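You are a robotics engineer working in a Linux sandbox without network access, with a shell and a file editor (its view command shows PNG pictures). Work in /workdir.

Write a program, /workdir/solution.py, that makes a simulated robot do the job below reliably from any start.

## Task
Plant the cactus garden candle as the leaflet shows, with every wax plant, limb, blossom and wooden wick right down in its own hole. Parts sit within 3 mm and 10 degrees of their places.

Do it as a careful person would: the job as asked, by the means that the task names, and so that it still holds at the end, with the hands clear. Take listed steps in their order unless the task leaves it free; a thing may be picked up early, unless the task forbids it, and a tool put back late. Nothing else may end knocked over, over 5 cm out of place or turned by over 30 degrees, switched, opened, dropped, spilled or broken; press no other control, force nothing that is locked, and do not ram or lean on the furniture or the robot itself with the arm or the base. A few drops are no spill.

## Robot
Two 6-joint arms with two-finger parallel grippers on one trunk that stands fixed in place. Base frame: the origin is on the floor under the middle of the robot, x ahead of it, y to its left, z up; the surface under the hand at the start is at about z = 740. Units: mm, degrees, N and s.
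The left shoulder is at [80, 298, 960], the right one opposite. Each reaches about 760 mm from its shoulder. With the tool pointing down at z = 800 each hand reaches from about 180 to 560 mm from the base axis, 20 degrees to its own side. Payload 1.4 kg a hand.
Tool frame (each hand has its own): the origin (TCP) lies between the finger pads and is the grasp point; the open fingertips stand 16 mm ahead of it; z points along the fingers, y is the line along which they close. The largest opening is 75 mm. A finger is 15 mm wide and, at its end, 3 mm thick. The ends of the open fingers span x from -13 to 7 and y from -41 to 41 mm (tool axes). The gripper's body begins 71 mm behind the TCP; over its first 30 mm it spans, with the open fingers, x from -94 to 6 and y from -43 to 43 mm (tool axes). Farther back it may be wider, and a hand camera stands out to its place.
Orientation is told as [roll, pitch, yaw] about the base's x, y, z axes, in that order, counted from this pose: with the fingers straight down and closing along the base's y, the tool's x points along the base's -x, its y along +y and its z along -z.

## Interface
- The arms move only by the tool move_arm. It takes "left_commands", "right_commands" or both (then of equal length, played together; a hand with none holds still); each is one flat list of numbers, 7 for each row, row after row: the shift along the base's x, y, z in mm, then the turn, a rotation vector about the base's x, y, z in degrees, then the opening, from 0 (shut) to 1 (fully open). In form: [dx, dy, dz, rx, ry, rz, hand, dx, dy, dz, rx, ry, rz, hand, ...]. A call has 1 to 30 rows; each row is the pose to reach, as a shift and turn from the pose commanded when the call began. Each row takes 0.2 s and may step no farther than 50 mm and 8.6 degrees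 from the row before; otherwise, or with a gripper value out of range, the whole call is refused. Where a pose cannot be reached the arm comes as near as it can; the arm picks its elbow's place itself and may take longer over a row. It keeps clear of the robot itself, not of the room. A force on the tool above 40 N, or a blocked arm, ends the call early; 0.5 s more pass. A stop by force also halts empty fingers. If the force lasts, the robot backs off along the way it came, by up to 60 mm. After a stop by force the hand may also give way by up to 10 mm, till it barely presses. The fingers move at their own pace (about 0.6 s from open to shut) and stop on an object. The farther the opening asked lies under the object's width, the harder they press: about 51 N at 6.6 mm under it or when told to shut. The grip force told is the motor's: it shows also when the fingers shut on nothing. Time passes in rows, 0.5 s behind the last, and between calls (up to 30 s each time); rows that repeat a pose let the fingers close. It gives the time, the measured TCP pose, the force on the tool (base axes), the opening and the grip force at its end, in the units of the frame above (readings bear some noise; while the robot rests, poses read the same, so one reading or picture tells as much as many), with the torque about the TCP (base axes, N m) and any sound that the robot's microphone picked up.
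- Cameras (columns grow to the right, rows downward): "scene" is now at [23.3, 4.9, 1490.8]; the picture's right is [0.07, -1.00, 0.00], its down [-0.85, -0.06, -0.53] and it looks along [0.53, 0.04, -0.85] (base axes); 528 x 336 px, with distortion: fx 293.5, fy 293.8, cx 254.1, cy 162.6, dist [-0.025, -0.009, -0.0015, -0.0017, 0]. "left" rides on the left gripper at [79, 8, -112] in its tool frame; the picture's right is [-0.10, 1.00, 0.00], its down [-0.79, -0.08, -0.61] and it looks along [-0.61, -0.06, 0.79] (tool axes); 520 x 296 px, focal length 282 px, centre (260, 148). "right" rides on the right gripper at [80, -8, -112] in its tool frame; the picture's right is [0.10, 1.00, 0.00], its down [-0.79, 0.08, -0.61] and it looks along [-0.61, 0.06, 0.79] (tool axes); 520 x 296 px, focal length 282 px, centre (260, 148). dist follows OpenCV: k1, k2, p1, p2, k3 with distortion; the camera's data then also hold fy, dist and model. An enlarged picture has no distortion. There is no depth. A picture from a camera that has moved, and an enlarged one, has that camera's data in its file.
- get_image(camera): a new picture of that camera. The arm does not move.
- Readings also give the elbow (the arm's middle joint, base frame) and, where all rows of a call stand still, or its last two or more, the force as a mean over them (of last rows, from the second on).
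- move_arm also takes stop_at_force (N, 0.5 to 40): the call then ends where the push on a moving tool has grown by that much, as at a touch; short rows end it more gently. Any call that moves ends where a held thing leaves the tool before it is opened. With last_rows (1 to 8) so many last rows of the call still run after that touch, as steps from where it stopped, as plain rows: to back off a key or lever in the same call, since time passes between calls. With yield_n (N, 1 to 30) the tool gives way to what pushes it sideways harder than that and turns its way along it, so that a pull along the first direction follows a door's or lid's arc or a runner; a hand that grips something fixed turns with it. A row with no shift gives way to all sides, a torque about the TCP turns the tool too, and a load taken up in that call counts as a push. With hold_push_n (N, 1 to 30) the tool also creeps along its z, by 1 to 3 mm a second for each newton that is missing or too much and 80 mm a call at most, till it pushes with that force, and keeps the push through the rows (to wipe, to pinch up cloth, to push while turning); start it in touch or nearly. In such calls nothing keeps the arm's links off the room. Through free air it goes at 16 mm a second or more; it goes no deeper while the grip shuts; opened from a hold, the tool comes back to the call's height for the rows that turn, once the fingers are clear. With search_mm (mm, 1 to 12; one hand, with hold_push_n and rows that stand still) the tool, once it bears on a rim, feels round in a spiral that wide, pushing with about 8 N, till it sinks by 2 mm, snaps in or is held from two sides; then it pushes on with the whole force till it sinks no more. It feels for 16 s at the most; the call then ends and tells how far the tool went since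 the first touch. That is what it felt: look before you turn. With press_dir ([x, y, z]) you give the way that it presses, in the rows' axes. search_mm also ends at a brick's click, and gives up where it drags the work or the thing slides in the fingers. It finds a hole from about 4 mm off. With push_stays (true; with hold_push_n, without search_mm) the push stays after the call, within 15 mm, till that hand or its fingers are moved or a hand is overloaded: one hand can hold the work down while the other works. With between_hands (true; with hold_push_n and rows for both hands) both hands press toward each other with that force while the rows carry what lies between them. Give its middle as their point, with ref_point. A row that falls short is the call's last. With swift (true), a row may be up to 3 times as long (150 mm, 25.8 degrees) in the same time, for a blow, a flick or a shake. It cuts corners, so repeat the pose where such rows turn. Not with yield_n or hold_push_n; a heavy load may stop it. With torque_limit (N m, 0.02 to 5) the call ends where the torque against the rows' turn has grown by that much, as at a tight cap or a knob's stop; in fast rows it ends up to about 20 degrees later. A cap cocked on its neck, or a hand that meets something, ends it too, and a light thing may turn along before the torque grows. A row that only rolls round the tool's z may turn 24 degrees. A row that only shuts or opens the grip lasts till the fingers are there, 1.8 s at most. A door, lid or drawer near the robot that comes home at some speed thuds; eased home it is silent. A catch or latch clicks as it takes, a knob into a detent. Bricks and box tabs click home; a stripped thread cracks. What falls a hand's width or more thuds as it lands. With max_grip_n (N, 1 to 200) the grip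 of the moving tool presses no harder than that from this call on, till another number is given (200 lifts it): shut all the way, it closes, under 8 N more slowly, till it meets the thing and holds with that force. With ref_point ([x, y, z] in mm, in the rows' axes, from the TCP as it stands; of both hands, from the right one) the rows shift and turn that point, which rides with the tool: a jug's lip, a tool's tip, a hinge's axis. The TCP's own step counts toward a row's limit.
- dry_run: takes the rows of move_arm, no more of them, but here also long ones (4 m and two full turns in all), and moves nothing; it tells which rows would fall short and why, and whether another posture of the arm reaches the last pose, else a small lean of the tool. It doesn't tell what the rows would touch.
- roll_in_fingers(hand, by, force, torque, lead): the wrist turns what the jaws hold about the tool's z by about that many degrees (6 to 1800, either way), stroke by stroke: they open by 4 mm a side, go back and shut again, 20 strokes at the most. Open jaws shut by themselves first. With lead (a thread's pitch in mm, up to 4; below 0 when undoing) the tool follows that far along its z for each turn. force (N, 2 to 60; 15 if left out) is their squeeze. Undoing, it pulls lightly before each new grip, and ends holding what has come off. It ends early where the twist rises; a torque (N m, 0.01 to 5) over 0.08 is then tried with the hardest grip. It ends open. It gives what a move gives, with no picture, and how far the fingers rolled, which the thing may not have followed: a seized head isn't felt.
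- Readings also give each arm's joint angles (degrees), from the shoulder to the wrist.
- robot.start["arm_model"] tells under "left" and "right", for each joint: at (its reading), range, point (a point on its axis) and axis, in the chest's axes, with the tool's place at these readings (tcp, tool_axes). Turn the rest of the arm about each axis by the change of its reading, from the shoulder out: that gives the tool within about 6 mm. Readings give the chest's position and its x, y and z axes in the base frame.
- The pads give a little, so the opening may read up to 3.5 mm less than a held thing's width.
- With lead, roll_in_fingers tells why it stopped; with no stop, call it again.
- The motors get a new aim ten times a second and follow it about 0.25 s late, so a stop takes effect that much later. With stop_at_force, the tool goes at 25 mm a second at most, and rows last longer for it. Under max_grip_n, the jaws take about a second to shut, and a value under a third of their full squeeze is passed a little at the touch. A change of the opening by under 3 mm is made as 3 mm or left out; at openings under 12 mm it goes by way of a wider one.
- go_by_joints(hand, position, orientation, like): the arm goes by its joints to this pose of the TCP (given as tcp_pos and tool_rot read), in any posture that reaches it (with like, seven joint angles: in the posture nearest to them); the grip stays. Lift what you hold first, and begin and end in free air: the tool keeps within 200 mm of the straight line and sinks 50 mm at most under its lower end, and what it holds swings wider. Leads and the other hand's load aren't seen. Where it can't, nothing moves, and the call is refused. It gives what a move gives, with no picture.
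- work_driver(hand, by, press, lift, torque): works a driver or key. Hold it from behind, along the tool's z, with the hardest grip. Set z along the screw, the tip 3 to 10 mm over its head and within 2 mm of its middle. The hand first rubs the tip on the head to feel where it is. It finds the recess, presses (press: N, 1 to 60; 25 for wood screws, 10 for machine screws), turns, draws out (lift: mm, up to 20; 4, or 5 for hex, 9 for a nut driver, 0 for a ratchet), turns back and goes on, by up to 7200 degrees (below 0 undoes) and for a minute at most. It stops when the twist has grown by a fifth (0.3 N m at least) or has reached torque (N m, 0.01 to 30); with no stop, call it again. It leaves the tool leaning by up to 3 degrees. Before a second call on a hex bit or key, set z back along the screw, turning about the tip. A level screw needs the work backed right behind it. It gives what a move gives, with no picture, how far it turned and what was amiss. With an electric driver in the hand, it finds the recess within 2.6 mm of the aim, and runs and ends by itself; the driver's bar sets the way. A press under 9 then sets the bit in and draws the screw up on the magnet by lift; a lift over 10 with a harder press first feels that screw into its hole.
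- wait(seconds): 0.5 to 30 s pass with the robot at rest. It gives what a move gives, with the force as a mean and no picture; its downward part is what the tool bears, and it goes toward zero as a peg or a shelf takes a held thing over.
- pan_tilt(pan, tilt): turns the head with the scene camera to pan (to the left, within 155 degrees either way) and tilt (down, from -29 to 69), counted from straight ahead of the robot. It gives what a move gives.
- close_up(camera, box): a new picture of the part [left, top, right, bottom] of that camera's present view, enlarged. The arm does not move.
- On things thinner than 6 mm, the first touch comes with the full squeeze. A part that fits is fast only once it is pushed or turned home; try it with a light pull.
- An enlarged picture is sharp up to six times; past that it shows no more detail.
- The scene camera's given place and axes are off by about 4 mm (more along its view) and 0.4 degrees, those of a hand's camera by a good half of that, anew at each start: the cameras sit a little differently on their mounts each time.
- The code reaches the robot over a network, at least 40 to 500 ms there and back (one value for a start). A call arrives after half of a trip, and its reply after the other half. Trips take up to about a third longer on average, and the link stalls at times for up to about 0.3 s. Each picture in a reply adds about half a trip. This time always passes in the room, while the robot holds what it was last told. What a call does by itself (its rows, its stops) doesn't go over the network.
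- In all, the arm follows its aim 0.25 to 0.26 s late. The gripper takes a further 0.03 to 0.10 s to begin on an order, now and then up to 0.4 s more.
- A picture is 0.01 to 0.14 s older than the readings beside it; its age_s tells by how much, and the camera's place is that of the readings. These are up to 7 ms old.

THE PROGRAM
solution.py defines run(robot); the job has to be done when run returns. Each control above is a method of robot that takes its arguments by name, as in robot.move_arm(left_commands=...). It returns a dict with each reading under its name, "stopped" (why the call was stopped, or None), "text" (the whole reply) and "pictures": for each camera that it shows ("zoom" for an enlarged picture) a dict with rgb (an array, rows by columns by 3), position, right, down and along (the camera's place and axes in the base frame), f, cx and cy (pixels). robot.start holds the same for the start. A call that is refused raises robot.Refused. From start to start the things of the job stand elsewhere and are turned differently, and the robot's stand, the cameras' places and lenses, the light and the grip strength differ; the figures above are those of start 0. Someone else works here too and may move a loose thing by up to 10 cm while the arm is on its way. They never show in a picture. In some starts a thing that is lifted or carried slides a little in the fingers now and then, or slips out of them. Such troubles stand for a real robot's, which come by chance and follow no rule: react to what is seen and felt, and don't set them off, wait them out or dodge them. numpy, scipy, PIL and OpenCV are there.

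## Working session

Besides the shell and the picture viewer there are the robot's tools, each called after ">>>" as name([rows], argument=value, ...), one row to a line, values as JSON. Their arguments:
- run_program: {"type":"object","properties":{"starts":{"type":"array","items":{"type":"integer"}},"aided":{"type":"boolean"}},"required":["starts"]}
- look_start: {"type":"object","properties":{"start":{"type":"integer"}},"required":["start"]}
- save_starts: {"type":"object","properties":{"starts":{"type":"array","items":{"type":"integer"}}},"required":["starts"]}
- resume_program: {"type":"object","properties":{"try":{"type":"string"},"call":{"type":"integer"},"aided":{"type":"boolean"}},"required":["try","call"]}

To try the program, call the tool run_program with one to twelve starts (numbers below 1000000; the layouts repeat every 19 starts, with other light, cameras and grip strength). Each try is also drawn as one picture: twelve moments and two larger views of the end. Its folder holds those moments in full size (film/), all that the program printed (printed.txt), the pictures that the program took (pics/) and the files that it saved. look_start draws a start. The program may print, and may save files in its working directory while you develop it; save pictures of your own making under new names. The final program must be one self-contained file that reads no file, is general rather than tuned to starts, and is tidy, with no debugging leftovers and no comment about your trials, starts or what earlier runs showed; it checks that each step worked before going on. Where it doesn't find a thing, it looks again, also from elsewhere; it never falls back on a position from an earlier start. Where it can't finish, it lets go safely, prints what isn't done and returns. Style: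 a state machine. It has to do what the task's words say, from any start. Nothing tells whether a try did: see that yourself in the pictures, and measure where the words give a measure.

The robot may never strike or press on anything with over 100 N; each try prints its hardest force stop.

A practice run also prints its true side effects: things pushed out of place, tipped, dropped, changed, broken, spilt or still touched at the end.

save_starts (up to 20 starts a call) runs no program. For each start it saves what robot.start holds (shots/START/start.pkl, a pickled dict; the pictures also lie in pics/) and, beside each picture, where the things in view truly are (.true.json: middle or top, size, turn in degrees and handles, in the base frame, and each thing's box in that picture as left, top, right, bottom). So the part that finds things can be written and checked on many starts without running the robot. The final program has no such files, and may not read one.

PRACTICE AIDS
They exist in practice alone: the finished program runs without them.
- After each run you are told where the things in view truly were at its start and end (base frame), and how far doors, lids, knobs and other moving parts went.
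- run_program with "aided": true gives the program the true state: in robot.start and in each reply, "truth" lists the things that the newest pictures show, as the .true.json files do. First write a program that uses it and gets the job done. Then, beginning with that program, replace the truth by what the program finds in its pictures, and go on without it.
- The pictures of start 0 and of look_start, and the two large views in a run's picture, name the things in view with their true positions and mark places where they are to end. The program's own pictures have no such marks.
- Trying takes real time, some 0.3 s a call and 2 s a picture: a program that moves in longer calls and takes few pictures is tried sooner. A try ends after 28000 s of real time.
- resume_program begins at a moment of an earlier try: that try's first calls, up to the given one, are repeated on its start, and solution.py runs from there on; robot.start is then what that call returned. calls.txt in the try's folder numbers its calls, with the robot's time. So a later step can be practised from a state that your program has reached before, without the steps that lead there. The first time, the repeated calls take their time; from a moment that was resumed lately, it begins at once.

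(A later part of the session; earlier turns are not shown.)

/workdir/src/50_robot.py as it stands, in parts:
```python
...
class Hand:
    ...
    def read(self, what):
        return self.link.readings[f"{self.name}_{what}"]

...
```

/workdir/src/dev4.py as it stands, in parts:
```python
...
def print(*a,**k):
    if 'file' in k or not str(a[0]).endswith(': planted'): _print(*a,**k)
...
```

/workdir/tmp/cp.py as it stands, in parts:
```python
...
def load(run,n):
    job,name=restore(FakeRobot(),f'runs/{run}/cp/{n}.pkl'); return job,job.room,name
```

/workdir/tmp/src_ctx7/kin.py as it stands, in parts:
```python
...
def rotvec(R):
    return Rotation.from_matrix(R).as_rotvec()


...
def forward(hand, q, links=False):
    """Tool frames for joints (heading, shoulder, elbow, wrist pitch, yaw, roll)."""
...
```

```bash
cd /workdir && sed -n 525,560p runs/031_start20/trace.txt | cut -c1-230; sed -n 661,760p runs/031_start20/trace.txt | cut -c1-200; sed -n 1338,1346p runs/031_start20/calls.txt | cut -c1-400
```

```text
pick @1332 t1970 cpu147 yellow blossom right cost 3.9 lean 45 w 22 at [ -55. -200.  763.] tilt 0
    r creep [0.2 0.2 0.2] gap  F [-0.1, 0.2, 0.6]
   refit#126 yellow blossom True agree 0.79 clash 0.00 spill 0.00 moved [ 0.2 -0.4 -0.1] [-1.   1.4 -0. ] r(2.0)[-0.6 -0.5]
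    r creep [-3.  -1.5 -4.3] gap  F [-2.4, 0.1, 1.5]
    r creep [1.5 0.6 3.3] gap  F [-1.4, -0.5, -1.1]
    r creep [-0.2  0.8 -0.4] gap  F [1.5, 0.8, -0.1]
    closed right 25.9 16.7
   !! stopped in row 9 (right hand): the held thing left the tool; the commanded pose is now the measured one []
   TROUBLE the right arm did not get through: stopped in row 9 (right hand): the held thing left the tool; the commanded pose is now the measured one
recover @1343 t1996 cpu147 
take_stock @1344 t1998 cpu147 
   identify yellow [ -52. -200.  761.] [('yellow blossom', array([ -55.1, -199.9,  762.8]), array([-0.,  0.,  1.]), np.float64(1.02))]
choose @1367 t2017 cpu150 
pick @1367 t2017 cpu150 yellow blossom right cost 4.8 lean 53 w 22 at [ -55. -200.  763.] tilt 0
    r creep [ 0.2  0.3 -0.2] gap  F [-1.1, -0.2, 0.5]
   refit#127 yellow blossom True agree 0.88 clash 0.00 spill 0.00 moved [-0.   0.5 -0.1] [-1.5  2.6 -0.1] l(0.5)[-0.  0.] r(2.0)[ 0.2 -0. ]
    r creep [-0.4 -0.2  0.3] gap  F [-1.1, -0.2, -0.1]
    closed right 27.6 15.8
   !! stopped in row 5 (right hand): the held thing left the tool; the commanded pose is now the measured one []
   TROUBLE the right arm did not get through: stopped in row 5 (right hand): the held thing left the tool; the commanded pose is now the measured one
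recover @1378 t2038 cpu150 
take_stock @1381 t2044 cpu150 
choose @1389 t2055 cpu151 
pick @1389 t2055 cpu152 yellow blossom right cost 5.5 lean 42 w 22 at [ -55. -199.  763.] tilt 3
    r creep [-0.9 -0.1 -0.1] gap  F [0.1, -0.4, 0.3]
   refit#128 yellow blossom True agree 0.78 clash 0.00 spill 0.00 moved [-0.2 -0.2 -0.3] [-0.8 -0.   0.8] r(0.4)[-0.  -0.1]
    r creep [ 0.2 -0.2 -0.7] gap  F [-1.4, 0.2, 0.4]
    closed right 27.6 16.4
   !! stopped in row 5 (right hand): the held thing left the tool; the commanded pose is now the measured one []
   TROUBLE the right arm did not get through: stopped in row 5 (right hand): the held thing left the tool; the commanded pose is now the measured one
recover @1399 t2075 cpu152 
take_stock @1400 t2077 cpu152 
choose @1406 t2083 cpu153 
pick @1406 t2083 cpu153 pink blossom left cost 2.2 lean 45 w 22 at [-105.  301.  757.] tilt 0
    l creep [-4.  -2.9 -4.4] gap  F [-1.9, -0.1, 0.2]
   refit#129 pink blossom True agree 0.67 clash 0.00 spill 0.00 moved [0.5 0.3 0.5] [ 0.2 -0.1  0.3] l(0.4)[0.  0.1] s(1.0)[-0.   0.2]
pick @1596 t2368 cpu167 yellow blossom right cost 4.5 lean 50 w 22 at [ -55. -200.  762.] tilt 4
    r creep [-1.7  0.6 -0.5] gap  F [-0.3, 0.0, 1.4]
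   refit#161 yellow blossom True agree 0.82 clash 0.00 spill 0.00 moved [ 0.2 -0.5  0. ] [1.  2.1 0.2] r(2.0)[-1.1 -0. ]
    r creep [-0.3  0.1  0.4] gap  F [-0.3, 0.3, 0.0]
    closed right 25.9 16.5
   !! stopped in row 8 (right hand): the held thing left the tool; the commanded pose is now the measured one []
   TROUBLE the right arm did not get through: stopped in row 8 (right hand): the held thing left the tool; the commanded pose is now the measured one
recover @1605 t2388 cpu167 
take_stock @1606 t2390 cpu167 
   identify yellow [ -52. -200.  761.] [('yellow blossom', array([ -55.1, -199.8,  762.7]), array([-0.  ,  0.01,  1.  ]), np.float64(0.86))]
choose @1630 t2409 cpu170 
pick @1630 t2409 cpu170 yellow blossom right cost 7.2 lean 53 w 22 at [ -55. -200.  763.] tilt 0
    r creep [-1.   0.1 -0.6] gap  F [-0.8, 0.4, 1.1]
   refit#162 yellow blossom True agree 0.87 clash 0.00 spill 0.00 moved [-0.1  0.3 -0.1] [-2.   2.1 -1. ] l(0.5)[-0.  0.] r(2.0)[ 0.1 -0.1]
    r creep [-1.4 -0.1 -0.9] gap  F [0.1, -0.8, 1.7]
    r creep [ 1.5 -0.4  0.6] gap  F [0.1, -0.2, 0.7]
    r creep [0.7 0.5 1. ] gap  F [-2.4, 0.5, 2.0]
    closed right 27.0 16.0
   !! stopped in row 5 (right hand): the held thing left the tool; the commanded pose is now the measured one []
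   TROUBLE the right arm did not get through: stopped in row 5 (right hand): the held thing left the tool; the commanded pose is now the measured one
recover @1642 t2436 cpu170 
take_stock @1643 t2438 cpu170 
   !! None ['heard: thud']
choose @1747 t2566 cpu175 
take_stock @1747 t2566 cpu175 
choose @1846 t2681 cpu179 
pick @1846 t2681 cpu179 pink blossom left cost 3.3 lean 1 w 22 at [-147.   54.  756.] tilt 52
    l creep [-2.5 -4.5 -4.9] gap  F [-0.4, 0.9, -0.4]
   refit#163 pink blossom True agree 0.53 clash 0.00 spill 0.00 moved [-0.4  0.2  0.2] [ 0.3 -0.9  0.6] l(2.0)[-0.7  0.6] s(1.0)[0.  0.1]
    l creep [-0.7 -1.6 -0.5] gap  F [1.1, -0.2, 0.5]
    l creep [-0.   1.4 -2.5] gap  F [-0.2, -0.8, 1.0]
    l creep [-1.2 -0.5 -0.6] gap  F [-3.4, 2.9, 0.5]
    closed left 19.9 16.1
check_hold @1859 t2708 cpu180 
   refit#164 pink blossom True agree 0.61 clash 0.00 spill 0.00 moved [-0.2  0.1 -0.6] [-0.3  0.2 -0.9] l(1.0)[-0.1 -0. ]
plan_on @1861 t2708 cpu180 
line_up @1861 t2708 cpu180 cost 0.6 lean 53 to [ 26.  97. 821.]
    l creep [-2.  -4.1 -4.7] gap  F [-1.4, 1.6, 0.6]
   refit#165 green large barrel True agree 0.70 clash 0.00 spill 0.00 moved [ 0.  -0.1  0. ] [0.6 0.  0.3] l(2.0)[0.2 0.9] r(2.0)[-0.4  1.7]
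   refit#166 green large barrel True agree 0.76 clash 0.00 spill 0.00 moved [0.1 0.  0. ] [ 0.3 -0.2  0.4] l(0.4)[0. 0.] r(0.4)[-0.  0.] r(2.0)[2.2 1.1]
   refit#167 pink blossom True agree 0.49 clash 0.00 spill 0.00 moved [-1.   0.4  0.6] [0.8 1.8 0.1] l(0.3)[0. 0.] r(0.3)[-0.  0.] r(0.4)[-0.  -0.1]
insert @1875 t2729 cpu181 
    l creep [ 0.5 -0.9 -2.2] gap  F [-0.4, 0.4, -0.1]
    l creep [-0.   0.   0.3] gap  F [0.7, 0.5, 0.4]
    press 1.5 0 part at [3.2 2.  7.3] F [-0.4, 0.1, 1.1]
    press 2.5 3 part at [-0.   2.5  0.7] F [-0.3, 0.3, 1.7]
    press 0.5 0 part at [0.6 2.9 2.4] F [0.0, 0.4, -0.1]
   refit#168 pink blossom True agree 0.14 clash 0.00 spill 0.00 moved [-0.1  0.3 -0.8] [ 0.5  0.8 -0. ] l(1.0)[ 0.  -0.2] r(0.3)[ 0. -0.]
release @1884 t2750 cpu181 
   refit#169 pink blossom True agree 0.35 clash 0.07 spill 0.00 moved [0.1 0.8 2.3] [ 3.3 -1.6 -0.2] l(1.0)[ 2.  -3.3] r(0.3)[0.2 0.4] s(1.0)[0.3 0.5]
take_stock @1890 t2755 cpu181 
choose @1991 t2886 cpu186 
take_stock @1991 t2886 cpu186 
choose @2088 t3005 cpu190 
inspect @2088 t3005 cpu190 
   refit#170 green large barrel True agree 0.73 clash 0.00 spill 0.00 moved [-0.2  0.1  1. ] [ 0.3 -0.6 -0.5] r(2.0)[1.1 2.4] s(1.0)[-1.5  0.2]
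   refit#171 green trunk True agree 0.51 clash 0.00 spill 0.00 moved [-0.   0.1  0.7] [ 0.3 -0.4  2.2] l(2.0)[0.9 2.7] r(0.9)[-0.9  0.6] s(1.0)[-0.3  0.2]
   refit NO VIEWS
   refit#172 lime large pad True agree 0.74 clash 0.00 spill 0.00 moved [-0.1 -0.1 -0.5] [0.3 0.8 4.2] l(0.5)[-0.1 -0.2] r(2.0)[0.1 1.8]
   refit#173 brown wick True agree 0.81 clash 0.00 spill 0.00 moved [ 0.3 -0.1 -0.8] [-0.1  0.2 -4.9] r(0.7)[-0.3 -0.7]
   refit#174 brown wick True agree 0.83 clash 0.00 spill 0.05 moved [ 0.2  0.2 -0.9] [ 0.8  0.4 -1.6] l(0.4)[0.2 0.3] r(0.6)[ 0.2 -0.2] s(1.0)[-0. -0.]
   refit#175 teal small barrel True agree 0.52 clash 0.00 spill 0.00 moved [ 0.1  0.  -0.3] [-0.1 -0.1  0.3] r(0.4)[-0.  -0.2] s(1.0)[-0.8 -0.2]
   refit#176 purple leafy rosette True agree 0.83 clash 0.00 spill 0.00 moved [-0.1  0.5  0.7] [-1.4 -0.7  0.3] l(0.3)[0.3 0.1] r(0.5)[-0.1  0. ]
   refit#177 green plump rosette True agree 0.49 clash 0.00 spill 0.00 moved [0.1 0.3 0.7] [-0.8 -0.2 -0.1] l(0.3)[0.1 0.1] r(0.4)[ 0.  -0.1]
   refit#178 red rose True agree 0.78 clash 0.00 spill 0.00 moved [-0.  -0.1  0. ] [-0.4 -0.1  0.3] l(0.3)[-0.1  0.1] r(0.4)[0.3 0.1] s(1.0)[ 0.3 -0.9]
   refit#179 blue plump rosette True agree 0.79 clash 0.00 spill 0.00 moved [ 0.1 -0.  -0.8] [ 1.  1. -0.] l(0.3)[ 0.1 -0.1] r(0.3)[-0.1 -0.1] s(1.0)[-0.2 -0.3]
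   refit#180 white pale rosette True agree 0.69 clash 0.04 spill 0.01 moved [-0.4 -0.2  0.3] [-0.1  0.1 -0. ] l(0.3)[-0.2 -0.1] r(0.3)[0.1 0.1]
   refit#181 green arm True agree 0.27 clash 0.00 spill 0.00 moved [ 0.  -0.   0.9] [-1.1  0.2  0.1] l(0.3)[ 0. -0.] r(0.3)[-0.1 -0. ]
   refit#182 green arm True agree 0.41 clash 0.00 spill 0.00 moved [0.2 0.3 1.2] [ 0.2  0.2 -0.1] l(0.3)[0.1 0.2] r(0.3)[-0.  -0.1] s(1.0)[-0.   0.1]
   refit#183 lime small pad True agree 0.52 clash 0.00 spill 0.00 moved [-0.4  0.1 -0.7] [-0.7  0.9  3.7] l(0.3)[-0. -0.] r(0.3)[0.2 0.2] s(1.0)[ 0.2 -0.1]
   refit#184 lime small pad True agree 0.63 clash 0.00 spill 0.00 moved [-0.2 -0.2  0.4] [1.3 2.  1.8] l(0.3)[ 0.2 -0.5] r(0.3)[-0.3  0. ]
   refit#185 pink blossom True agree 0.66 clash 0.19 spill 0.00 moved [-0.1  0.1  1.6] [ 3.8 -1.9 -0.1] r(0.4)[-0.   0.1]
   refit#186 orange blossom True agree 0.75 clash 0.07 spill 0.00 moved [0.2 0.1 1. ] [ 5.4 -0.5 -0.1] r(0.3)[-0.1 -0.1] s(1.0)[-0.4 -0.2]
take_stock @2140 t3026 cpu195 
choose @2243 t3172 cpu199 
1338 1983.8 s close_up
1339 1986.7 s move_arm
1340 1989.5 s move_arm
1341 1992.2 s move_arm
1342 1993.5 s move_arm
1343 1995.9 s move_arm
1344 1997.6 s wait
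1345 1998.0 s dry_run
1346 2001.5 s move_arm
```

View /workdir/runs/031_start20/film.png

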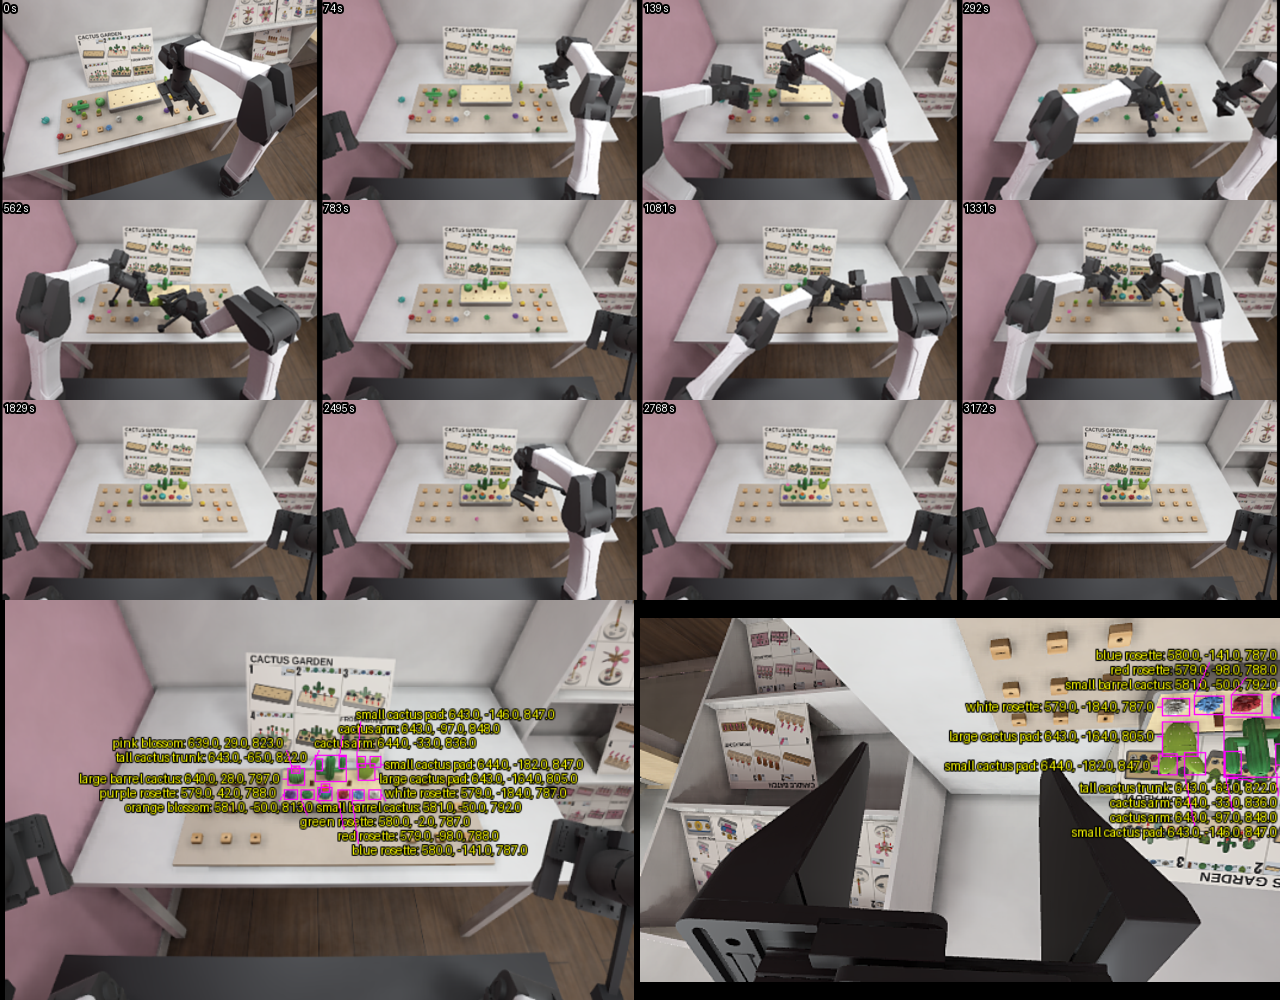

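```bash
cd /workdir && cat src/28_terrain.py; cat runs/031_start22/printed.txt | cut -c1-200
```

```text
# ------------------------------------------------------ heights and spacing
GRID_CORNER, GRID_SHAPE = np.array([-330, -660]), (660, 1320)
WALLS = 628.0
MARGINS = 1.5 ** np.arange(10)
TIERS = 4
FIXTURES = ([block((-222.5, 102.5), (-405, 405), (TABLE, BOARD))]
            + [block((x - 13, x + 13), (y - 13, y + 13), (BOARD, STAND_TOP)) for x, y, _ in STANDS]
            + [block((-57.5, 57.5), (-135, 135), (BOARD, WAX))]
            + [block((s * 53, s * 57.5), (-135, 135), (BOARD, RIM)) for s in (1, -1)]
            + [block((-57.5, 57.5), (s * 130.5, s * 135), (BOARD, RIM)) for s in (1, -1)])


def cells(X):
    i, j = (np.clip((X[..., k] - GRID_CORNER[k]).astype(np.int32), 0, GRID_SHAPE[k] - 1) for k in (0, 1))
    return i * GRID_SHAPE[1] + j


def raise_ground(heights, body):
    """A copy of a map of millimetres over the table, with the top of a body added."""
    heights = heights.copy()
    for solid, pose in body:
        corners = apply(pose, solid.corners)[:, :2] - GRID_CORNER
        low, high = (np.clip(v, 0, GRID_SHAPE).astype(int) for v in (corners.min(0) - 1, corners.max(0) + 2))
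        window = np.s_[low[0]:high[0], low[1]:high[1]]
        planes = solid.planes @ inverse(pose)
        upward = planes[:, 2] >= 0
        xy = np.moveaxis(np.mgrid[window], 0, -1) + GRID_CORNER + 0.5
        z = (0.2 - xy @ planes[:, :2].T - planes[:, 3]) / (planes[:, 2] + np.where(upward, 1e-4, -1e-4))
        top, bottom = z[..., upward].min(-1), z[..., ~upward].max(-1)
        heights[window] = np.maximum(heights[window], np.clip(np.where(top >= bottom, top - TABLE, 0), 0, 255).round())
    return heights


GROUND = raise_ground(np.zeros(GRID_SHAPE, np.uint8), [(solid, np.eye(4)) for solid in FIXTURES])


def ground_at(X, heights=GROUND):
    return TABLE + heights.ravel()[cells(X)]


def gaps(X, solid, pose):
    """About how far the points lie outside a solid."""
    planes = (solid.planes @ inverse(pose)).astype(np.float32)
    return (planes[:, :3] @ X.reshape(-1, 3).T.astype(np.float32) + planes[:, 3:]).max(0).reshape(X.shape[:-1])


def hidden(X, eye, heights=GROUND, body=()):
    """Which points the ground or a body hides from an eye."""
    ray = np.asarray(eye) - X
    way = X[..., None, :] + unit(ray)[..., None, :] * np.arange(2, 110, 3.0)[:, None]
    found = (way[..., 2] < ground_at(way, heights) - 0.5).any(-1)
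    for solid, pose in body:
        planes = solid.planes @ inverse(pose)
        slope = ray @ planes[:, :3].T + 1e-9
        share = -(X @ planes[:, :3].T + planes[:, 3]) / slope
        found |= np.where(slope < 0, share, 0).max(-1).clip(0) < np.where(slope > 0, share, 1).min(-1).clip(None, 1)
    return found


class Cloud:
    """Points on the skin of some solids, each with the number of the margin that it needs at the least."""

    def __init__(self, solids, spacing, margin):
        shares = np.array([(a, b, 12 - a - b) for a in range(13) for b in range(13 - a)]) / 12
        X = np.vstack([solid.corners for solid in solids] + [(shares @ solid.faces).reshape(-1, 3) for solid in solids])
        tree, covered, kept = cKDTree(X), np.zeros(len(X), bool), []
        for k, radius in enumerate(spacing(X) + np.zeros(len(X))):
            if not covered[k]:
                kept.append(k)
                covered[tree.query_ball_point(X[k], radius)] = True
        self.points = X[kept]
        self.needs = np.rint(np.log(margin(self.points) + np.zeros(len(kept))) / np.log(MARGINS[1])).astype(int).clip(0, 6)


def from_tips(X):
    return np.hypot(np.maximum(np.abs(X[:, 0]) - 6, 0), 16 - X[:, 2])


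def gripper_cloud(solids):
    return Cloud(solids, lambda X: 2.9 + 0.15 * from_tips(X), lambda X: 0.8 + 0.04 * from_tips(X))


FINGER_CLOUDS = {side: gripper_cloud(solids) for side, solids in FINGERS.items()}
HOUSING_CLOUDS = {hand: gripper_cloud(solids) for hand, solids in HOUSING.items()}
LINK_CLOUDS = [Cloud([solid], lambda X: 45, lambda X: 8) for solid in LINKS]
PART_CLOUDS = {kind: Cloud(solids, lambda X: 5, lambda X: 1.5) for kind, solids in SOLIDS.items()}


def gripper_points(hand, opening):
    """Points of the gripper in the tool's frame for one or more openings, and the margins that they need."""
    clouds = FINGER_CLOUDS | {0: HOUSING_CLOUDS[hand]}
    points = [cloud.points + np.multiply.outer(opening, [[0, side / 2, 0]]) for side, cloud in clouds.items()]
    return np.concatenate(points, axis=-2), np.concatenate([cloud.needs for cloud in clouds.values()])


def room_from(X, needs, body):
    """For each set of points, how many tiers of margin it keeps from a body: 0 is too near."""
    least, margins = np.full(len(X), np.inf), np.broadcast_to(MARGINS[needs], X.shape[:2])
    middle = X[:, ::8].mean(1)
    reach = np.linalg.norm(X[:1] - middle[:1, None], axis=-1).max(initial=0) + 60
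    for solid, pose in body:
        near = (least >= 1) & (gaps(middle, solid, pose) < reach)
        if near.any():
            least[near] = np.minimum(least[near], (gaps(X[near], solid, pose) / margins[near]).min(1))
    return np.searchsorted(MARGINS[:TIERS], least, side="right")


def room_from_gripper(X, needs, hand, openings):
    """Tiers of margin for sets of points in a tool's frame, each with its own opening of that gripper."""
    folded = X.copy()
    folded[..., 1] = np.abs(X[..., 1]) - openings[:, None] / 2
    return np.minimum(room_from(folded, needs, [(solid, np.eye(4)) for solid in FINGERS[1]]),
                      room_from(X, needs, [(solid, np.eye(4)) for solid in HOUSING[hand]]))


class Terrain:
    """What a hand has to keep clear of: a map of heights, the walls, and one more body."""

    def __init__(self, heights, body):
        self.heights, self.body, self.levels = heights, body, []
        grown, done = heights, 0
        for margin in MARGINS:
            more = int(round(margin)) - done
            offsets = np.arange(-more, more + 1)
            grown, done = cv2.dilate(grown, (np.hypot(offsets, offsets[:, None]) < more + 0.5).astype(np.uint8)), done + more
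            self.levels.append(grown.ravel())
        self.levels = np.concatenate(self.levels)

    def room(self, X, needs):
        """For each set of points, how many tiers of margin it keeps: 0 is too near."""
        needs = np.broadcast_to(needs, X.shape[:2])
        tiers, index = np.zeros(len(X), int), cells(X) + needs.astype(np.int32) * self.heights.size
        alive = np.flatnonzero((np.abs(X[..., 1]) < WALLS).all(1))
        for tier in range(TIERS):
            floor = self.levels[index[alive] + tier * self.heights.size] + (TABLE + MARGINS[needs[alive] + tier])
            alive = alive[(X[alive, :, 2] >= floor).all(1)]
            tiers[alive] += 1
        clear = tiers > 0
        tiers[clear] = np.minimum(tiers[clear], room_from(X[clear], needs[clear], self.body))
        return tiers
brown wick insert the right arm did not get through: out of reach @ 530
brown wick pick the right arm did not get through: out of reach @ 584
brown wick pick the right arm did not get through: stopped in row 3 (right hand): the force on the tool pa @ 599
green plump rosette insert it has not gone into its hole @ 845
green plump rosette insert it has not gone into its hole @ 871
green plump rosette insert it has not gone into its hole @ 898
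white pale rosette pick it is not seen before the fingers @ 1119
green arm insert it has not gone into its hole @ 1273
lime small pad take_stock the left arm did not get through: stopped in row 24 (left hand): the arm was blocked; the  @ 1403
lime small pad take_stock the left arm has no clear way @ 1420
lime small pad take_stock the left arm has no clear way @ 1437
lime small pad take_stock the left arm has no clear way @ 1454
lime small pad take_stock the left arm has no clear way @ 1471
lime small pad take_stock the left arm has no clear way @ 1488
lime small pad take_stock the left arm has no clear way @ 1505
planted 14 missing ['lime small pad', 'yellow blossom', 'pink blossom', 'orange blossom'] real 2365 cpu 167 mem 616
```

```bash
cd /workdir && grep -n "@5[0-9][0-9] \|@4[89][0-9] " runs/031_start22/trace.txt | head -3; awk '/@49[0-9] |@50[0-9] /{p=1} /@63[0-9] /{p=0} p' runs/031_start22/trace.txt | cut -c1-210 | head -80
```

```text
114:insert @480 t618 cpu90 
120:release @488 t637 cpu91 
122:take_stock @493 t642 cpu91 
take_stock @493 t642 cpu91 
choose @502 t656 cpu92 
pick @502 t656 cpu92 brown wick right cost 1.1 lean 52 w 12 at [-150. -275.  763.] tilt 1
    r creep [-0.1 -0.3  0.5] gap  F [-0.5, -0.6, 0.7]
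   refit#23 brown wick True agree 0.59 clash 0.00 spill 0.00 moved [-0.1  0.2 -0.1] [ 0.3  0.  -0.1] r(2.0)[ 0.3 -0.4]
    r creep [-0.9  0.1 -0.9] gap  F [-0.5, -0.6, 0.3]
    closed right 11.1 17.5
check_hold @511 t677 cpu93 
   refit#24 brown wick True agree 0.38 clash 0.00 spill 0.00 moved [-0.3 -0.2  0.9] [-0.5  0.1 -0. ] r(0.4)[-0.  0.]
plan_on @513 t677 cpu93 
line_up @513 t677 cpu93 cost 0.2 lean 53 to [  2.  55. 783.]
    r creep [0.2 1.  2.7] gap  F [4.7, 4.4, 0.3]
   refit#25 brown wick True agree 0.43 clash 0.00 spill 0.00 moved [-1.  -0.   0.5] [ 0.2 -0.3  4.2] l(0.4)[0.  0.1] r(0.4)[ 0.  -0.1] l(0.4)[ 0. -0.]
insert @524 t689 cpu93 
    r creep [-0.4  2.   2.3] gap  F [-0.5, 0.9, 0.5]
    r creep [ 1.5 -0.   3.1] gap  F [-7.5, -4.2, 0.2]
    r creep [0.7 0.1 0.8] gap  F [-1.2, -0.4, -0.6]
    press 1.5 0 part at [ 0.8  0.9 10.1] F [-4.0, -2.3, 4.1]
   TROUBLE the right arm did not get through: out of reach
recover @530 t708 cpu93 
check_hold @533 t716 cpu94 
   refit#26 brown wick True agree 0.48 clash 0.00 spill 0.02 moved [-0.1  0.   0.1] [0.5 0.1 3.3] l(0.4)[0.  0.1] r(0.4)[ 0.  -0.1]
plan_on @539 t716 cpu94 
line_up @539 t716 cpu94 cost 1.4 lean 52 to [  2.  55. 783.]
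    r creep [0.1 3.4 9.2] gap  F [-3.7, -3.4, 4.1]
   refit#27 brown wick True agree 0.49 clash 0.00 spill 0.00 moved [-0.4 -0.   0. ] [-0.4 -0.   1. ] l(0.4)[-0.  0.] r(0.4)[-0.   0.1] l(0.4)[-0.  -0.1]
insert @548 t722 cpu94 
    r creep [-1.2  0.   5. ] gap  F [-0.9, -0.6, 4.7]
    r creep [1.9 1.  3.9] gap  F [1.0, -0.2, 3.4]
    r creep [1.2 0.3 3.5] gap  F [-0.3, 0.5, 4.2]
    press 1.5 0 part at [ 6.5 -1.8  7.7] F [-0.8, 0.1, 6.8]
    press 2.5 3 part at [ 2.8 -1.2 -3.4] F [1.7, 2.2, 6.1]
    press 0.5 0 part at [ 3.2 -2.1 -3.6] F [-1.2, -1.6, 4.2]
   refit#28 brown wick True agree 0.07 clash 0.00 spill 0.00 moved [-1.2 -0.3  2.7] [ 0.3  1.9 -0.1] l(0.4)[-0.  0.] r(1.0)[-0.2  0.6]
release @558 t746 cpu94 
   refit#29 brown wick True agree 0.89 clash 0.00 spill 0.00 moved [ 0.5  0.1 -0.3] [-0.2  3.   2.9] l(0.3)[ 0.3 -0.3] r(1.0)[-0.2  0.3]
take_stock @564 t751 cpu95 
choose @572 t764 cpu96 
pick @572 t764 cpu96 brown wick right cost 1.0 lean 37 w 12 at [-150. -350.  763.] tilt 0
    r creep [ 5.7  5.8 29.7] gap  F [-3.7, 0.3, 1.4]
   refit#30 brown wick True agree 0.42 clash 0.00 spill 0.03 moved [-0.1 -0.3  0.2] [ 0.3  1.  -0.1] r(0.4)[-0.  0.]
    r creep [19.3  4.  13.2] gap  F [-16.0, -1.1, 22.3]
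    r creep [19.1  3.5 13.1] gap  F [-16.2, -1.0, 23.7]
    r creep [18.8  3.2 12.7] gap  F [-14.3, -2.1, 17.0]
    closed right 0.0 5.4
   TROUBLE the right arm did not get through: out of reach
recover @584 t789 cpu96 
take_stock @586 t794 cpu96 
choose @592 t799 cpu97 
pick @592 t799 cpu97 brown wick right cost 1.3 lean 51 w 12 at [-150. -350.  763.] tilt 1
    r creep [-18.   -4.    6.5] gap  F [-10.8, -0.1, 9.6]
   refit#31 brown wick True agree 0.56 clash 0.00 spill 0.00 moved [ 0.1  0.1 -0.1] [ 0.5 -0.1 -0.1] r(2.0)[ 0.  -0.4]
   !! stopped in row 3 (right hand): the force on the tool passed its limit at 42 N (the readings are from after the stop); the commanded pose is now the measured one []
   TROUBLE the right arm did not get through: stopped in row 3 (right hand): the force on the tool passed its limit at 42 N (the readings are from after the stop); the commanded pose is now the measured one
recover @599 t813 cpu97 
take_stock @601 t818 cpu98 
choose @607 t823 cpu99 
pick @607 t823 cpu99 brown wick right cost 2.2 lean 36 w 12 at [-150. -350.  763.] tilt 1
    r creep [-2.8  0.8  1.8] gap  F [-1.2, 0.1, 0.6]
   refit#32 brown wick True agree 0.55 clash 0.00 spill 0.00 moved [0.5 0.2 0.5] [-0.6  0.9  0.3] r(0.4)[0.  0.1]
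    r creep [-1.4 -0.  -0.3] gap  F [-0.7, -0.2, 1.2]
    closed right 11.3 16.3
check_hold @616 t843 cpu99 
   refit#33 brown wick True agree 0.43 clash 0.00 spill 0.00 moved [-1.3  0.1 -1.1] [ 0.7  1.8 -0.2] r(0.4)[-0. -0.]
plan_on @618 t843 cpu99 
line_up @618 t843 cpu99 cost 0.2 lean 40 to [  2. -48. 783.]
    r creep [-1.5 -0.8  1.5] gap  F [0.2, -0.1, 0.5]
   refit#34 brown wick True agree 0.41 clash 0.00 spill 0.00 moved [-1.8 -0.   1. ] [0.1 0.1 4. ] l(0.4)[-0. -0.] r(0.4)[ 0.  -0.1] s(1.0)[-0.1 -0.3] l(0.4)[-0.   0.1]
```

```bash
cd /workdir && cat > tmp/k1.py <<'EOF'
import pickle,sys,numpy as np
np.set_printoptions(precision=1,suppress=True,linewidth=200)
K=pickle.load(open(f'runs/{sys.argv[1]}/k.pkl','rb'))
thr=float(sys.argv[2])
for i,(h,aim,q,F,T) in enumerate(K):
    if np.linalg.norm(F)>thr: print(i,h,'aim',aim,'q-aim',q-aim,'F',F,'T',T)
EOF
python tmp/k1.py 031_start22 8; ls runs/031_start22/film | head -30; sed -n 570,600p runs/031_start22/calls.txt
```

```text
27 right aim [ 31.8  60.6  35.5  44.3 -12.8 -65.4] q-aim [ 0.1 -0.4  0.9 -0.5  0.  -0.2] F [-7.6, -2.8, -1.1] T [0.0, -0.09, -0.04]
65 left aim [-7.2 77.7 35.4 13.8 -9.  36. ] q-aim [ 0.2  1.2 -1.   1.5  0.1  0.1] F [9.0, -1.4, -2.3] T [0.0, 0.08, 0.0]
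124 right aim [10.1 61.2 55.6 28.2 -8.2  9.3] q-aim [ 0.1 -0.2 -0.1  0.3  0.2 -0.1] F [-7.8, -1.8, 0.4] T [0.02, -0.03, 0.04]
150 right aim [ 21.   54.5  71.5   8.5 -14.1  14.8] q-aim [-0.3 -1.1  0.4 -0.3 -0.1 -0. ] F [-6.9, -3.7, 3.2] T [-0.04, 0.01, -0.01]
166 right aim [ 37.3  67.1  45.4  23.7 -30.2  27.2] q-aim [ 0.2 -0.2  0.1  0.3 -0.5  0.2] F [-6.4, -5.8, 0.4] T [0.0, -0.05, -0.05]
170 right aim [ 37.7  72.4  38.6  27.7 -32.9  31.2] q-aim [ 0.  -0.2  0.3 -0.1 -0.3  0.4] F [-7.5, -4.2, 0.2] T [0.0, -0.07, 0.04]
193 right aim [ -9.6  27.9 125.1  -7.    4.   -5.1] q-aim [-1.3  0.9  0.1  4.  -1.1 -2.3] F [-16.0, -1.1, 22.3] T [0.26, -0.36, 0.2]
194 right aim [ -9.2  27.5 125.1  -7.4   4.4  -4.7] q-aim [-1.5  1.2  0.6  3.4 -2.  -2.4] F [-16.2, -1.0, 23.7] T [0.27, -0.34, 0.24]
195 right aim [ -8.8  27.  124.7  -7.8   4.8  -4.2] q-aim [-1.7  1.7  0.6  4.6 -2.8 -2.8] F [-14.3, -2.1, 17.0] T [0.19, -0.23, 0.14]
196 right aim [ -8.8  27.  124.7  -7.8   4.8  -4.2] q-aim [-1.2  1.7  0.6  4.9 -1.5 -2.1] F [-13.4, 0.8, 17.4] T [0.03, -0.15, 0.02]
202 right aim [-12.2  21.5 143.5 -33.    6.8  -4.7] q-aim [ 1.2  3.3 -4.4  1.9 -0.5  1. ] F [-10.8, -0.1, 9.6] T [-0.07, -0.15, -0.04]
235 left aim [-1.  88.4 32.  -2.6 -4.1 48. ] q-aim [ 0.1  0.3 -1.3  0.2 -0.3  0.3] F [-8.5, 0.2, 3.1] T [0.01, -0.06, -0.05]
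333 left aim [-43.7  66.7  48.5  66.   -0.3  94.5] q-aim [ 0.2 -0.  -0.4  0.2 -0.1  0.3] F [-6.0, 5.7, 1.6] T [-0.01, 0.0, 0.01]
408 left aim [-26.8  51.3  88.3  -1.    5.4  -8. ] q-aim [-0.1 -1.8 -1.  -1.6 -0.2  0.6] F [-4.2, 2.4, 7.3] T [0.0, -0.02, -0.08]
475 right aim [23.5 63.5 38.9 36.   1.8 -0.9] q-aim [-0.3  1.2 -2.5  1.1  0.2 -0.5] F [7.5, 3.4, 1.4] T [-0.01, 0.09, -0.01]
476 right aim [23.5 63.5 39.3 35.5  1.8 -0.9] q-aim [-0.2  0.4 -0.1 -0.4 -0.1 -0.5] F [-7.6, -3.8, 0.2] T [0.0, -0.06, 0.0]
529 left aim [-39.8  68.9  41.4  10.9  32.3 -37. ] q-aim [ -0.2   9.3 -18.5  13.8   1.   -0.5] F [9.7, -8.8, 3.4] T [-0.04, -0.03, -0.01]
530 left aim [-39.7  68.5  41.9  10.5  31.9 -36.6] q-aim [ -0.4   9.8 -19.1  14.3   1.4  -0.7] F [9.0, -8.5, 2.3] T [-0.01, 0.0, -0.02]
531 left aim [-39.5  68.1  42.3  10.   31.5 -36.2] q-aim [ -0.5  10.  -19.1  14.4   1.7  -0.8] F [9.7, -9.1, 1.4] T [0.0, -0.02, 0.02]
532 left aim [-39.4  68.5  44.    7.5  31.  -36.1] q-aim [ -0.3  10.2 -21.3  16.4   1.3  -1.1] F [9.6, -8.1, 2.6] T [0.0, -0.03, 0.0]
533 left aim [-39.9  71.3  42.4  10.3  32.3 -36.7] q-aim [ -0.3   7.6 -19.5  13.2   1.5  -1.1] F [11.2, -11.2, 7.9] T [0.02, 0.07, -0.02]
534 left aim [-39.9  70.8  42.1   9.8  32.5 -36.8] q-aim [ -0.3   8.2 -19.4  13.7   1.2  -1. ] F [10.1, -11.0, 6.0] T [0.03, 0.06, -0.02]
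535 left aim [-39.9  70.8  42.1   9.8  32.5 -36.8] q-aim [ -0.3   9.3 -19.9  14.6   1.1  -0.9] F [9.8, -9.8, 2.9] T [-0.02, -0.07, 0.04]
536 left aim [-42.4  64.3  48.7  14.1  35.5 -39.4] q-aim [  0.   13.9 -25.7  19.6   0.8  -1.5] F [7.3, -7.8, 0.9] T [-0.05, -0.03, -0.03]
00_0s.png
01_42s.png
02_93s.png
03_195s.png
04_305s.png
05_478s.png
06_697s.png
07_862s.png
08_1066s.png
09_1385s.png
10_1712s.png
11_2106s.png
570 764.3 s close_up
571 764.6 s close_up
572 764.9 s close_up
573 770.5 s move_arm
574 770.7 s dry_run
575 773.8 s move_arm
576 776.6 s move_arm
577 776.8 s get_image
578 777.1 s get_image
579 777.4 s close_up
580 780.3 s move_arm
581 783.1 s move_arm
582 785.8 s move_arm
583 787.5 s move_arm
584 789.4 s move_arm
585 791.1 s wait
586 794.3 s move_arm
587 794.5 s dry_run
588 797.3 s move_arm
589 798.6 s move_arm
590 798.8 s close_up
591 799.1 s close_up
592 799.4 s close_up
593 804.9 s move_arm
594 805.1 s dry_run
595 808.6 s move_arm
596 811.4 s move_arm
597 811.6 s get_image
598 811.9 s close_up
599 813.4 s move_arm
600 815.0 s wait
```

```bash
cd /workdir && cat > tmp/k2.py <<'EOF'
exec(open('tmp/lib.py').read())
np.set_printoptions(precision=1,suppress=True,linewidth=200)
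K=pickle.load(open(f'runs/{sys.argv[1]}/k.pkl','rb'))
for i in range(int(sys.argv[2]),int(sys.argv[3])):
    h,aim,q,F,T=K[i]; A,B=forward(h,aim),forward(h,q)
    print(i,h[0],'aim',aim,A[:3,3],'d',B[:3,3]-A[:3,3],np.degrees(rotvec(A[:3,:3].T@B[:3,:3])),'F',F)
EOF
python tmp/k2.py 031_start22 166 208;  python tmp/k2.py 031_start22 524 540; head -20 tmp/lib.py
```

```text
166 r aim [ 37.3  67.1  45.4  23.7 -30.2  27.2] [610.9  36.1 832.8] d [-1.6  0.7  1.7] [ 0.3 -0.1 -0. ] F [-6.4, -5.8, 0.4]
167 r aim [ 37.2  68.3  46.7  21.5 -29.9  27.1] [610.7  34.9 815.7] d [0.3 0.8 3.3] [-0.1 -0.4  0.1] F [4.7, 4.4, 0.3]
168 l aim [ -8.9  35.  101.2   3.9 -38.7  73.9] [565.2 148.6 856.3] d [-0.7  1.9  1.4] [-0.1  0.5 -0.3] F [-1.0, 0.6, 0.6]
169 r aim [ 37.5  72.2  39.1  27.3 -32.9  31. ] [613.1  35.2 813.4] d [ 0.9 -0.8  1.7] [-0.1 -0.4  0.1] F [-0.5, 0.9, 0.5]
170 r aim [ 37.7  72.4  38.6  27.7 -32.9  31.2] [612.1  36.4 813.2] d [-0.  -0.   1.3] [ 0.2 -0.2  0.4] F [-7.5, -4.2, 0.2]
171 r aim [ 37.6  72.1  38.9  27.3 -32.8  30.8] [613.4  36.5 815.7] d [-0.5 -0.2  0.9] [ 0.1 -0.4  0.3] F [-1.2, -0.4, -0.6]
172 r aim [ 37.6  73.5  39.6  25.4 -32.7  30.8] [613.1  36.1 799.3] d [ 1.5  0.6 13.6] [-0.1 -0.7  0.6] F [-2.0, -1.0, 4.0]
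173 r aim [ 37.7  73.6  40.7  25.4 -32.6  31. ] [608.6  34.5 790.8] d [ 5.6  2.8 21.7] [-0.4 -1.9  1.1] F [-4.0, -2.3, 4.1]
174 l aim [ -5.5  28.4 104.6   9.4 -40.6  77.2] [547.5 177.3 881.8] d [-0.1 -0.8 -2.5] [ 0.2  0.2 -0. ] F [0.3, -1.1, -1.7]
175 r aim [ 37.8  72.1  31.6  34.2 -34.5  32. ] [616.3  37.  850.2] d [ -5.4  -4.1 -32.5] [ 0.4  2.6 -0.7] F [-1.0, 0.3, -0.7]
176 r aim [ 38.4  75.5  27.8  36.4 -36.7  34.2] [614.3  37.3 835.6] d [ -1.3  -6.3 -20. ] [ 0.2  2.1 -0.3] F [4.6, 4.4, 1.3]
177 r aim [ 38.5  76.   30.5  34.1 -36.6  34. ] [611.1  37.  817.2] d [ 1.5 -3.1 -3.6] [0.3 0.1 0.6] F [-3.7, -3.4, 4.1]
178 r aim [ 38.8  77.3  28.1  35.1 -36.7  34.9] [611.1  41.3 816.9] d [ 3.4 -2.1 -4.1] [ 0.  -0.1  0.9] F [-0.9, -0.6, 4.7]
179 r aim [ 38.9  76.8  28.1  35.6 -36.8  34.8] [610.5  41.4 820.7] d [ 0.9 -3.3 -6.6] [0.4 0.2 0.3] F [1.0, -0.2, 3.4]
180 r aim [ 38.8  76.9  27.6  35.7 -36.7  35. ] [611.4  41.7 822.3] d [ 0.7 -2.9 -7.9] [0.3 0.5 0.5] F [-0.3, 0.5, 4.2]
181 r aim [ 38.8  77.3  29.9  32.7 -36.9  34.8] [612.5  42.3 810.3] d [ 3.1 -3.   2.7] [ 0.6 -0.3  0.7] F [2.3, 2.8, 4.4]
182 r aim [ 38.5  78.5  30.5  32.8 -36.1  35.3] [608.6  37.5 791.4] d [10.7  0.3 19. ] [ 0.2 -2.8  1.4] F [-0.8, 0.1, 6.8]
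183 r aim [ 38.5  79.   30.8  33.2 -35.8  35.3] [605.4  36.1 783.8] d [10.5  2.3 15.7] [ 0.1 -2.7  2.2] F [1.7, 2.2, 6.1]
184 r aim [ 38.5  78.1  30.3  32.5 -36.5  35.3] [611.8  38.8 799. ] d [ 4.4 -1.3  0.2] [ 0.4 -1.3  1. ] F [-1.2, -1.6, 4.2]
185 r aim [ 38.5  78.1  30.3  32.5 -36.5  35.3] [611.8  38.8 799. ] d [ 4.2 -0.4 -1.4] [-0.1 -0.9  1.2] F [-1.5, -0.6, 4.0]
186 r aim [ 40.6  66.2  48.9  25.4 -38.4  37.9] [586.2  43.  824.1] d [ -1.7  -4.8 -24.2] [ 0.5  1.6 -0.4] F [5.9, 5.1, 0.7]
187 l aim [ 25. -45. 120.  70.   0.   0.] [ 201.6  366.  1045.9] d [0.5 0.3 0.7] [-0.  -0.2  0.2] F [0.3, -1.4, -0.4]
188 r aim [-25. -45. 120.  70.   0.   0.] [ 201.6 -366.  1045.9] d [ -6.9  -7.6 -28.8] [ 1.3  2.3 -1.1] F [-0.4, 0.7, 0.1]
189 r aim [-25. -45. 120.  70.   0.   0.] [ 201.6 -366.  1045.9] d [ -7.9  -7.8 -29.2] [ 1.   2.6 -1. ] F [0.1, -0.1, 0.1]
190 r aim [-25. -45. 120.  70.   0.   0.] [ 201.6 -366.  1045.9] d [ -8.1  -7.  -30.9] [ 0.9  3.  -1.2] F [-0.9, -1.0, 0.1]
191 r aim [-10.9  19.  129.6  -2.5   3.9  -6.1] [ 437.3 -365.5  808.5] d [ -7.3  -5.9 -28. ] [ 1.   2.6 -0.7] F [1.2, -0.4, 0.4]
192 r aim [-10.5  21.7 128.3  -4.1   4.1  -5.8] [ 445.6 -364.   799.8] d [ -8.2  -7.1 -28.5] [ 1.1  2.9 -1.1] F [-3.7, 0.3, 1.4]
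193 r aim [ -9.6  27.9 125.1  -7.    4.   -5.1] [ 461.9 -360.3  778.8] d [-21.5 -10.1 -12.9] [ 1.2  5.1 -0.9] F [-16.0, -1.1, 22.3]
194 r aim [ -9.2  27.5 125.1  -7.4   4.4  -4.7] [ 465.  -356.3  782.2] d [-24.3 -13.6 -16.3] [ 2.2  5.4 -0.9] F [-16.2, -1.0, 23.7]
195 r aim [ -8.8  27.  124.7  -7.8   4.8  -4.2] [ 471.5 -352.7  787.9] d [-30.6 -16.9 -21.5] [ 3.   7.1 -1. ] F [-14.3, -2.1, 17.0]
196 r aim [ -8.8  27.  124.7  -7.8   4.8  -4.2] [ 471.5 -352.7  787.9] d [-30.4  -9.6 -21.6] [ 1.5  7.2 -0.5] F [-13.4, 0.8, 17.4]
197 r aim [-10.9  19.2 129.4   2.3   3.7  -7. ] [ 419.  -363.6  800.5] d [ 22.5   3.9 -10.3] [-0.   0.4  0.1] F [0.3, 0.4, -0.2]
198 r aim [-25. -45. 120.  70.   0.   0.] [ 201.6 -366.  1045.9] d [ 23.4   4.9 -11.2] [-0.4  0.3 -0.2] F [-1.3, -0.4, -1.6]
199 r aim [-25. -45. 120.  70.   0.   0.] [ 201.6 -366.  1045.9] d [ 23.    4.6 -11.4] [-0.2  0.4 -0.2] F [-0.8, 0.2, -0.3]
200 r aim [-25. -45. 120.  70.   0.   0.] [ 201.6 -366.  1045.9] d [ 23.1   4.6 -10.8] [-0.3  0.6 -0.1] F [-0.3, -0.7, -0.2]
201 r aim [-12.7  18.5 145.4 -31.7   7.3  -5.1] [ 431.7 -366.   798.2] d [23.7  3.1 -7.4] [-0.   0.1  0.3] F [1.1, -0.4, 1.0]
202 r aim [-12.2  21.5 143.5 -33.    6.8  -4.7] [ 441.4 -366.   791.4] d [16.   4.2 -5.8] [-0.4  0.9  0.3] F [-10.8, -0.1, 9.6]
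203 r aim [-12.7  14.2 145.1 -25.4   7.7  -4.8] [ 425.  -363.1  810.9] d [ 4.1 -0.  -1.7] [ 0.1 -0.4 -0.2] F [-0.2, 0.1, -0.9]
204 r aim [-25. -45. 120.  70.   0.   0.] [ 201.6 -366.  1045.9] d [ 2.9 -1.  -3.1] [ 0.  -0.5 -0.1] F [0.2, 0.7, 0.0]
205 r aim [-25. -45. 120.  70.   0.   0.] [ 201.6 -366.  1045.9] d [ 2.8 -0.8 -2. ] [-0.1 -0.4 -0.2] F [0.3, 0.1, -1.0]
206 r aim [-25. -45. 120.  70.   0.   0.] [ 201.6 -366.  1045.9] d [ 2.4 -0.4 -1.5] [-0.  -0.7 -0.3] F [0.3, -0.7, -1.1]
207 r aim [-11.2  19.7 128.6  -1.3   4.5  -6. ] [ 437.1 -366.2  806.2] d [ 1.6 -0.9  0.9] [ 0.4 -0.4 -0. ] F [-1.4, -0.4, 0.8]
524 l aim [ -1.3  40.7 124.8 -45.1  -5.9 -16.2] [554.5 259.7 780.6] d [-0.1  0.4  1.2] [-0.1 -0.3  0.3] F [-1.2, 0.9, 0.6]
525 l aim [ -1.2  33.7 125.5 -38.9  -6.  -16.2] [552.8 259.9 814.8] d [-0.4  0.5 -2.1] [-0.1 -0.1  0.3] F [0.6, -1.4, -1.2]
526 l aim [-38.6  79.   13.5  34.5  26.3 -37.7] [633.  -93.6 890.3] d [ 0.1 -0.2  3.3] [ 0.1 -0.3  0.2] F [-0.2, 0.3, -0.4]
527 l aim [-38.4  78.1  18.   30.5  26.  -37.9] [636.  -94.4 880.3] d [ 1.4 -1.3  3.4] [ 0.2 -0.6 -0.1] F [-1.0, 0.4, 1.1]
528 r aim [  4.5  55.9  52.3  50.6  47.7 -97.4] [ 625.3 -161.5  887.3] d [ 4.  -2.5  1. ] [ 0.2 -0.1  0.1] F [-0.4, 0.5, -0.1]
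529 l aim [-39.8  68.9  41.4  10.9  32.3 -37. ] [636.2 -92.9 877.3] d [  0.4  -0.6 -13.3] [-2.9  2.5  2.1] F [9.7, -8.8, 3.4]
530 l aim [-39.7  68.5  41.9  10.5  31.9 -36.6] [636.7 -93.  880.1] d [ -0.5  -0.8 -16.2] [-3.4  2.6  2.2] F [9.0, -8.5, 2.3]
531 l aim [-39.5  68.1  42.3  10.   31.5 -36.2] [637.6 -92.7 882.9] d [ -1.3  -1.1 -18.9] [-3.6  2.7  2.3] F [9.7, -9.1, 1.4]
532 l aim [-39.4  68.5  44.    7.5  31.  -36.1] [638.3 -92.9 872.8] d [  0.6  -1.6 -11.6] [-3.5  3.   1.8] F [9.6, -8.1, 2.6]
533 l aim [-39.9  71.3  42.4  10.3  32.3 -36.7] [630.8 -90.3 843.3] d [ 6.4 -5.9 16.3] [-1.5  0.  -0.3] F [11.2, -11.2, 7.9]
534 l aim [-39.9  70.8  42.1   9.8  32.5 -36.8] [633.8 -91.9 854. ] d [ 3.7 -4.2  6. ] [-2.   1.   0.5] F [10.1, -11.0, 6.0]
535 l aim [-39.9  70.8  42.1   9.8  32.5 -36.8] [633.8 -91.9 854. ] d [ 1.5 -2.2 -5.1] [-2.7  2.   1.4] F [9.8, -9.8, 2.9]
536 l aim [-42.4  64.3  48.7  14.1  35.5 -39.4] [601.9 -94.4 870.9] d [  1.    1.1 -28.6] [-4.7  4.3  3.1] F [7.3, -7.8, 0.9]
537 r aim [-25. -45. 120.  70.   0.   0.] [ 201.6 -366.  1045.9] d [ 3.5 -0.9  0.6] [-0.  -0.8 -0.6] F [0.1, -2.0, 2.8]
import pickle,time,sys,glob,re
sys.path.insert(0,'/workdir')
for f in sorted(glob.glob('/workdir/src/[0-9]*.py')): exec(compile(open(f).read(),f,'exec'))
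from mont import mont,scatter
np.set_printoptions(precision=2,suppress=True,linewidth=190)
def asview(d):
    v=View.__new__(View); v.cast=0j; v.__dict__.update(d); return v
def loadlog(run):
    L=pickle.load(open(f'/workdir/runs/{run}/log.pkl','rb'))
    for l in L:
        if isinstance(l,dict) and l.get('v'): l['v']=asview(l['v'])
    return L
def rectify(v,F,xr,yr,s=8,grid=5):
    """picture of the plane z=0 of frame F; x right, y up"""
    xs=np.arange(xr[0],xr[1],1/s); ys=np.arange(yr[1],yr[0],-1/s)
    X=np.stack([*np.meshgrid(xs,ys),np.zeros((len(ys),len(xs)))],-1)
    uv=v.project(apply(F,X.reshape(-1,3))).reshape(len(ys),len(xs),2).astype(np.float32)-0.5
    im=cv2.remap(np.ascontiguousarray(v.rgb[...,::-1]),uv,None,cv2.INTER_CUBIC)
    im=(255*(im/255.)**0.7).astype(np.uint8); o=im.copy()
    for x in range(int(np.ceil(xr[0]/grid))*grid,int(xr[1]),grid):Traceback (most recent call last):
  File "/workdir/tmp/k2.py", line 5, in <module>
    h,aim,q,F,T=K[i]; A,B=forward(h,aim),forward(h,q)
                ~^^^
IndexError: list index out of range
```

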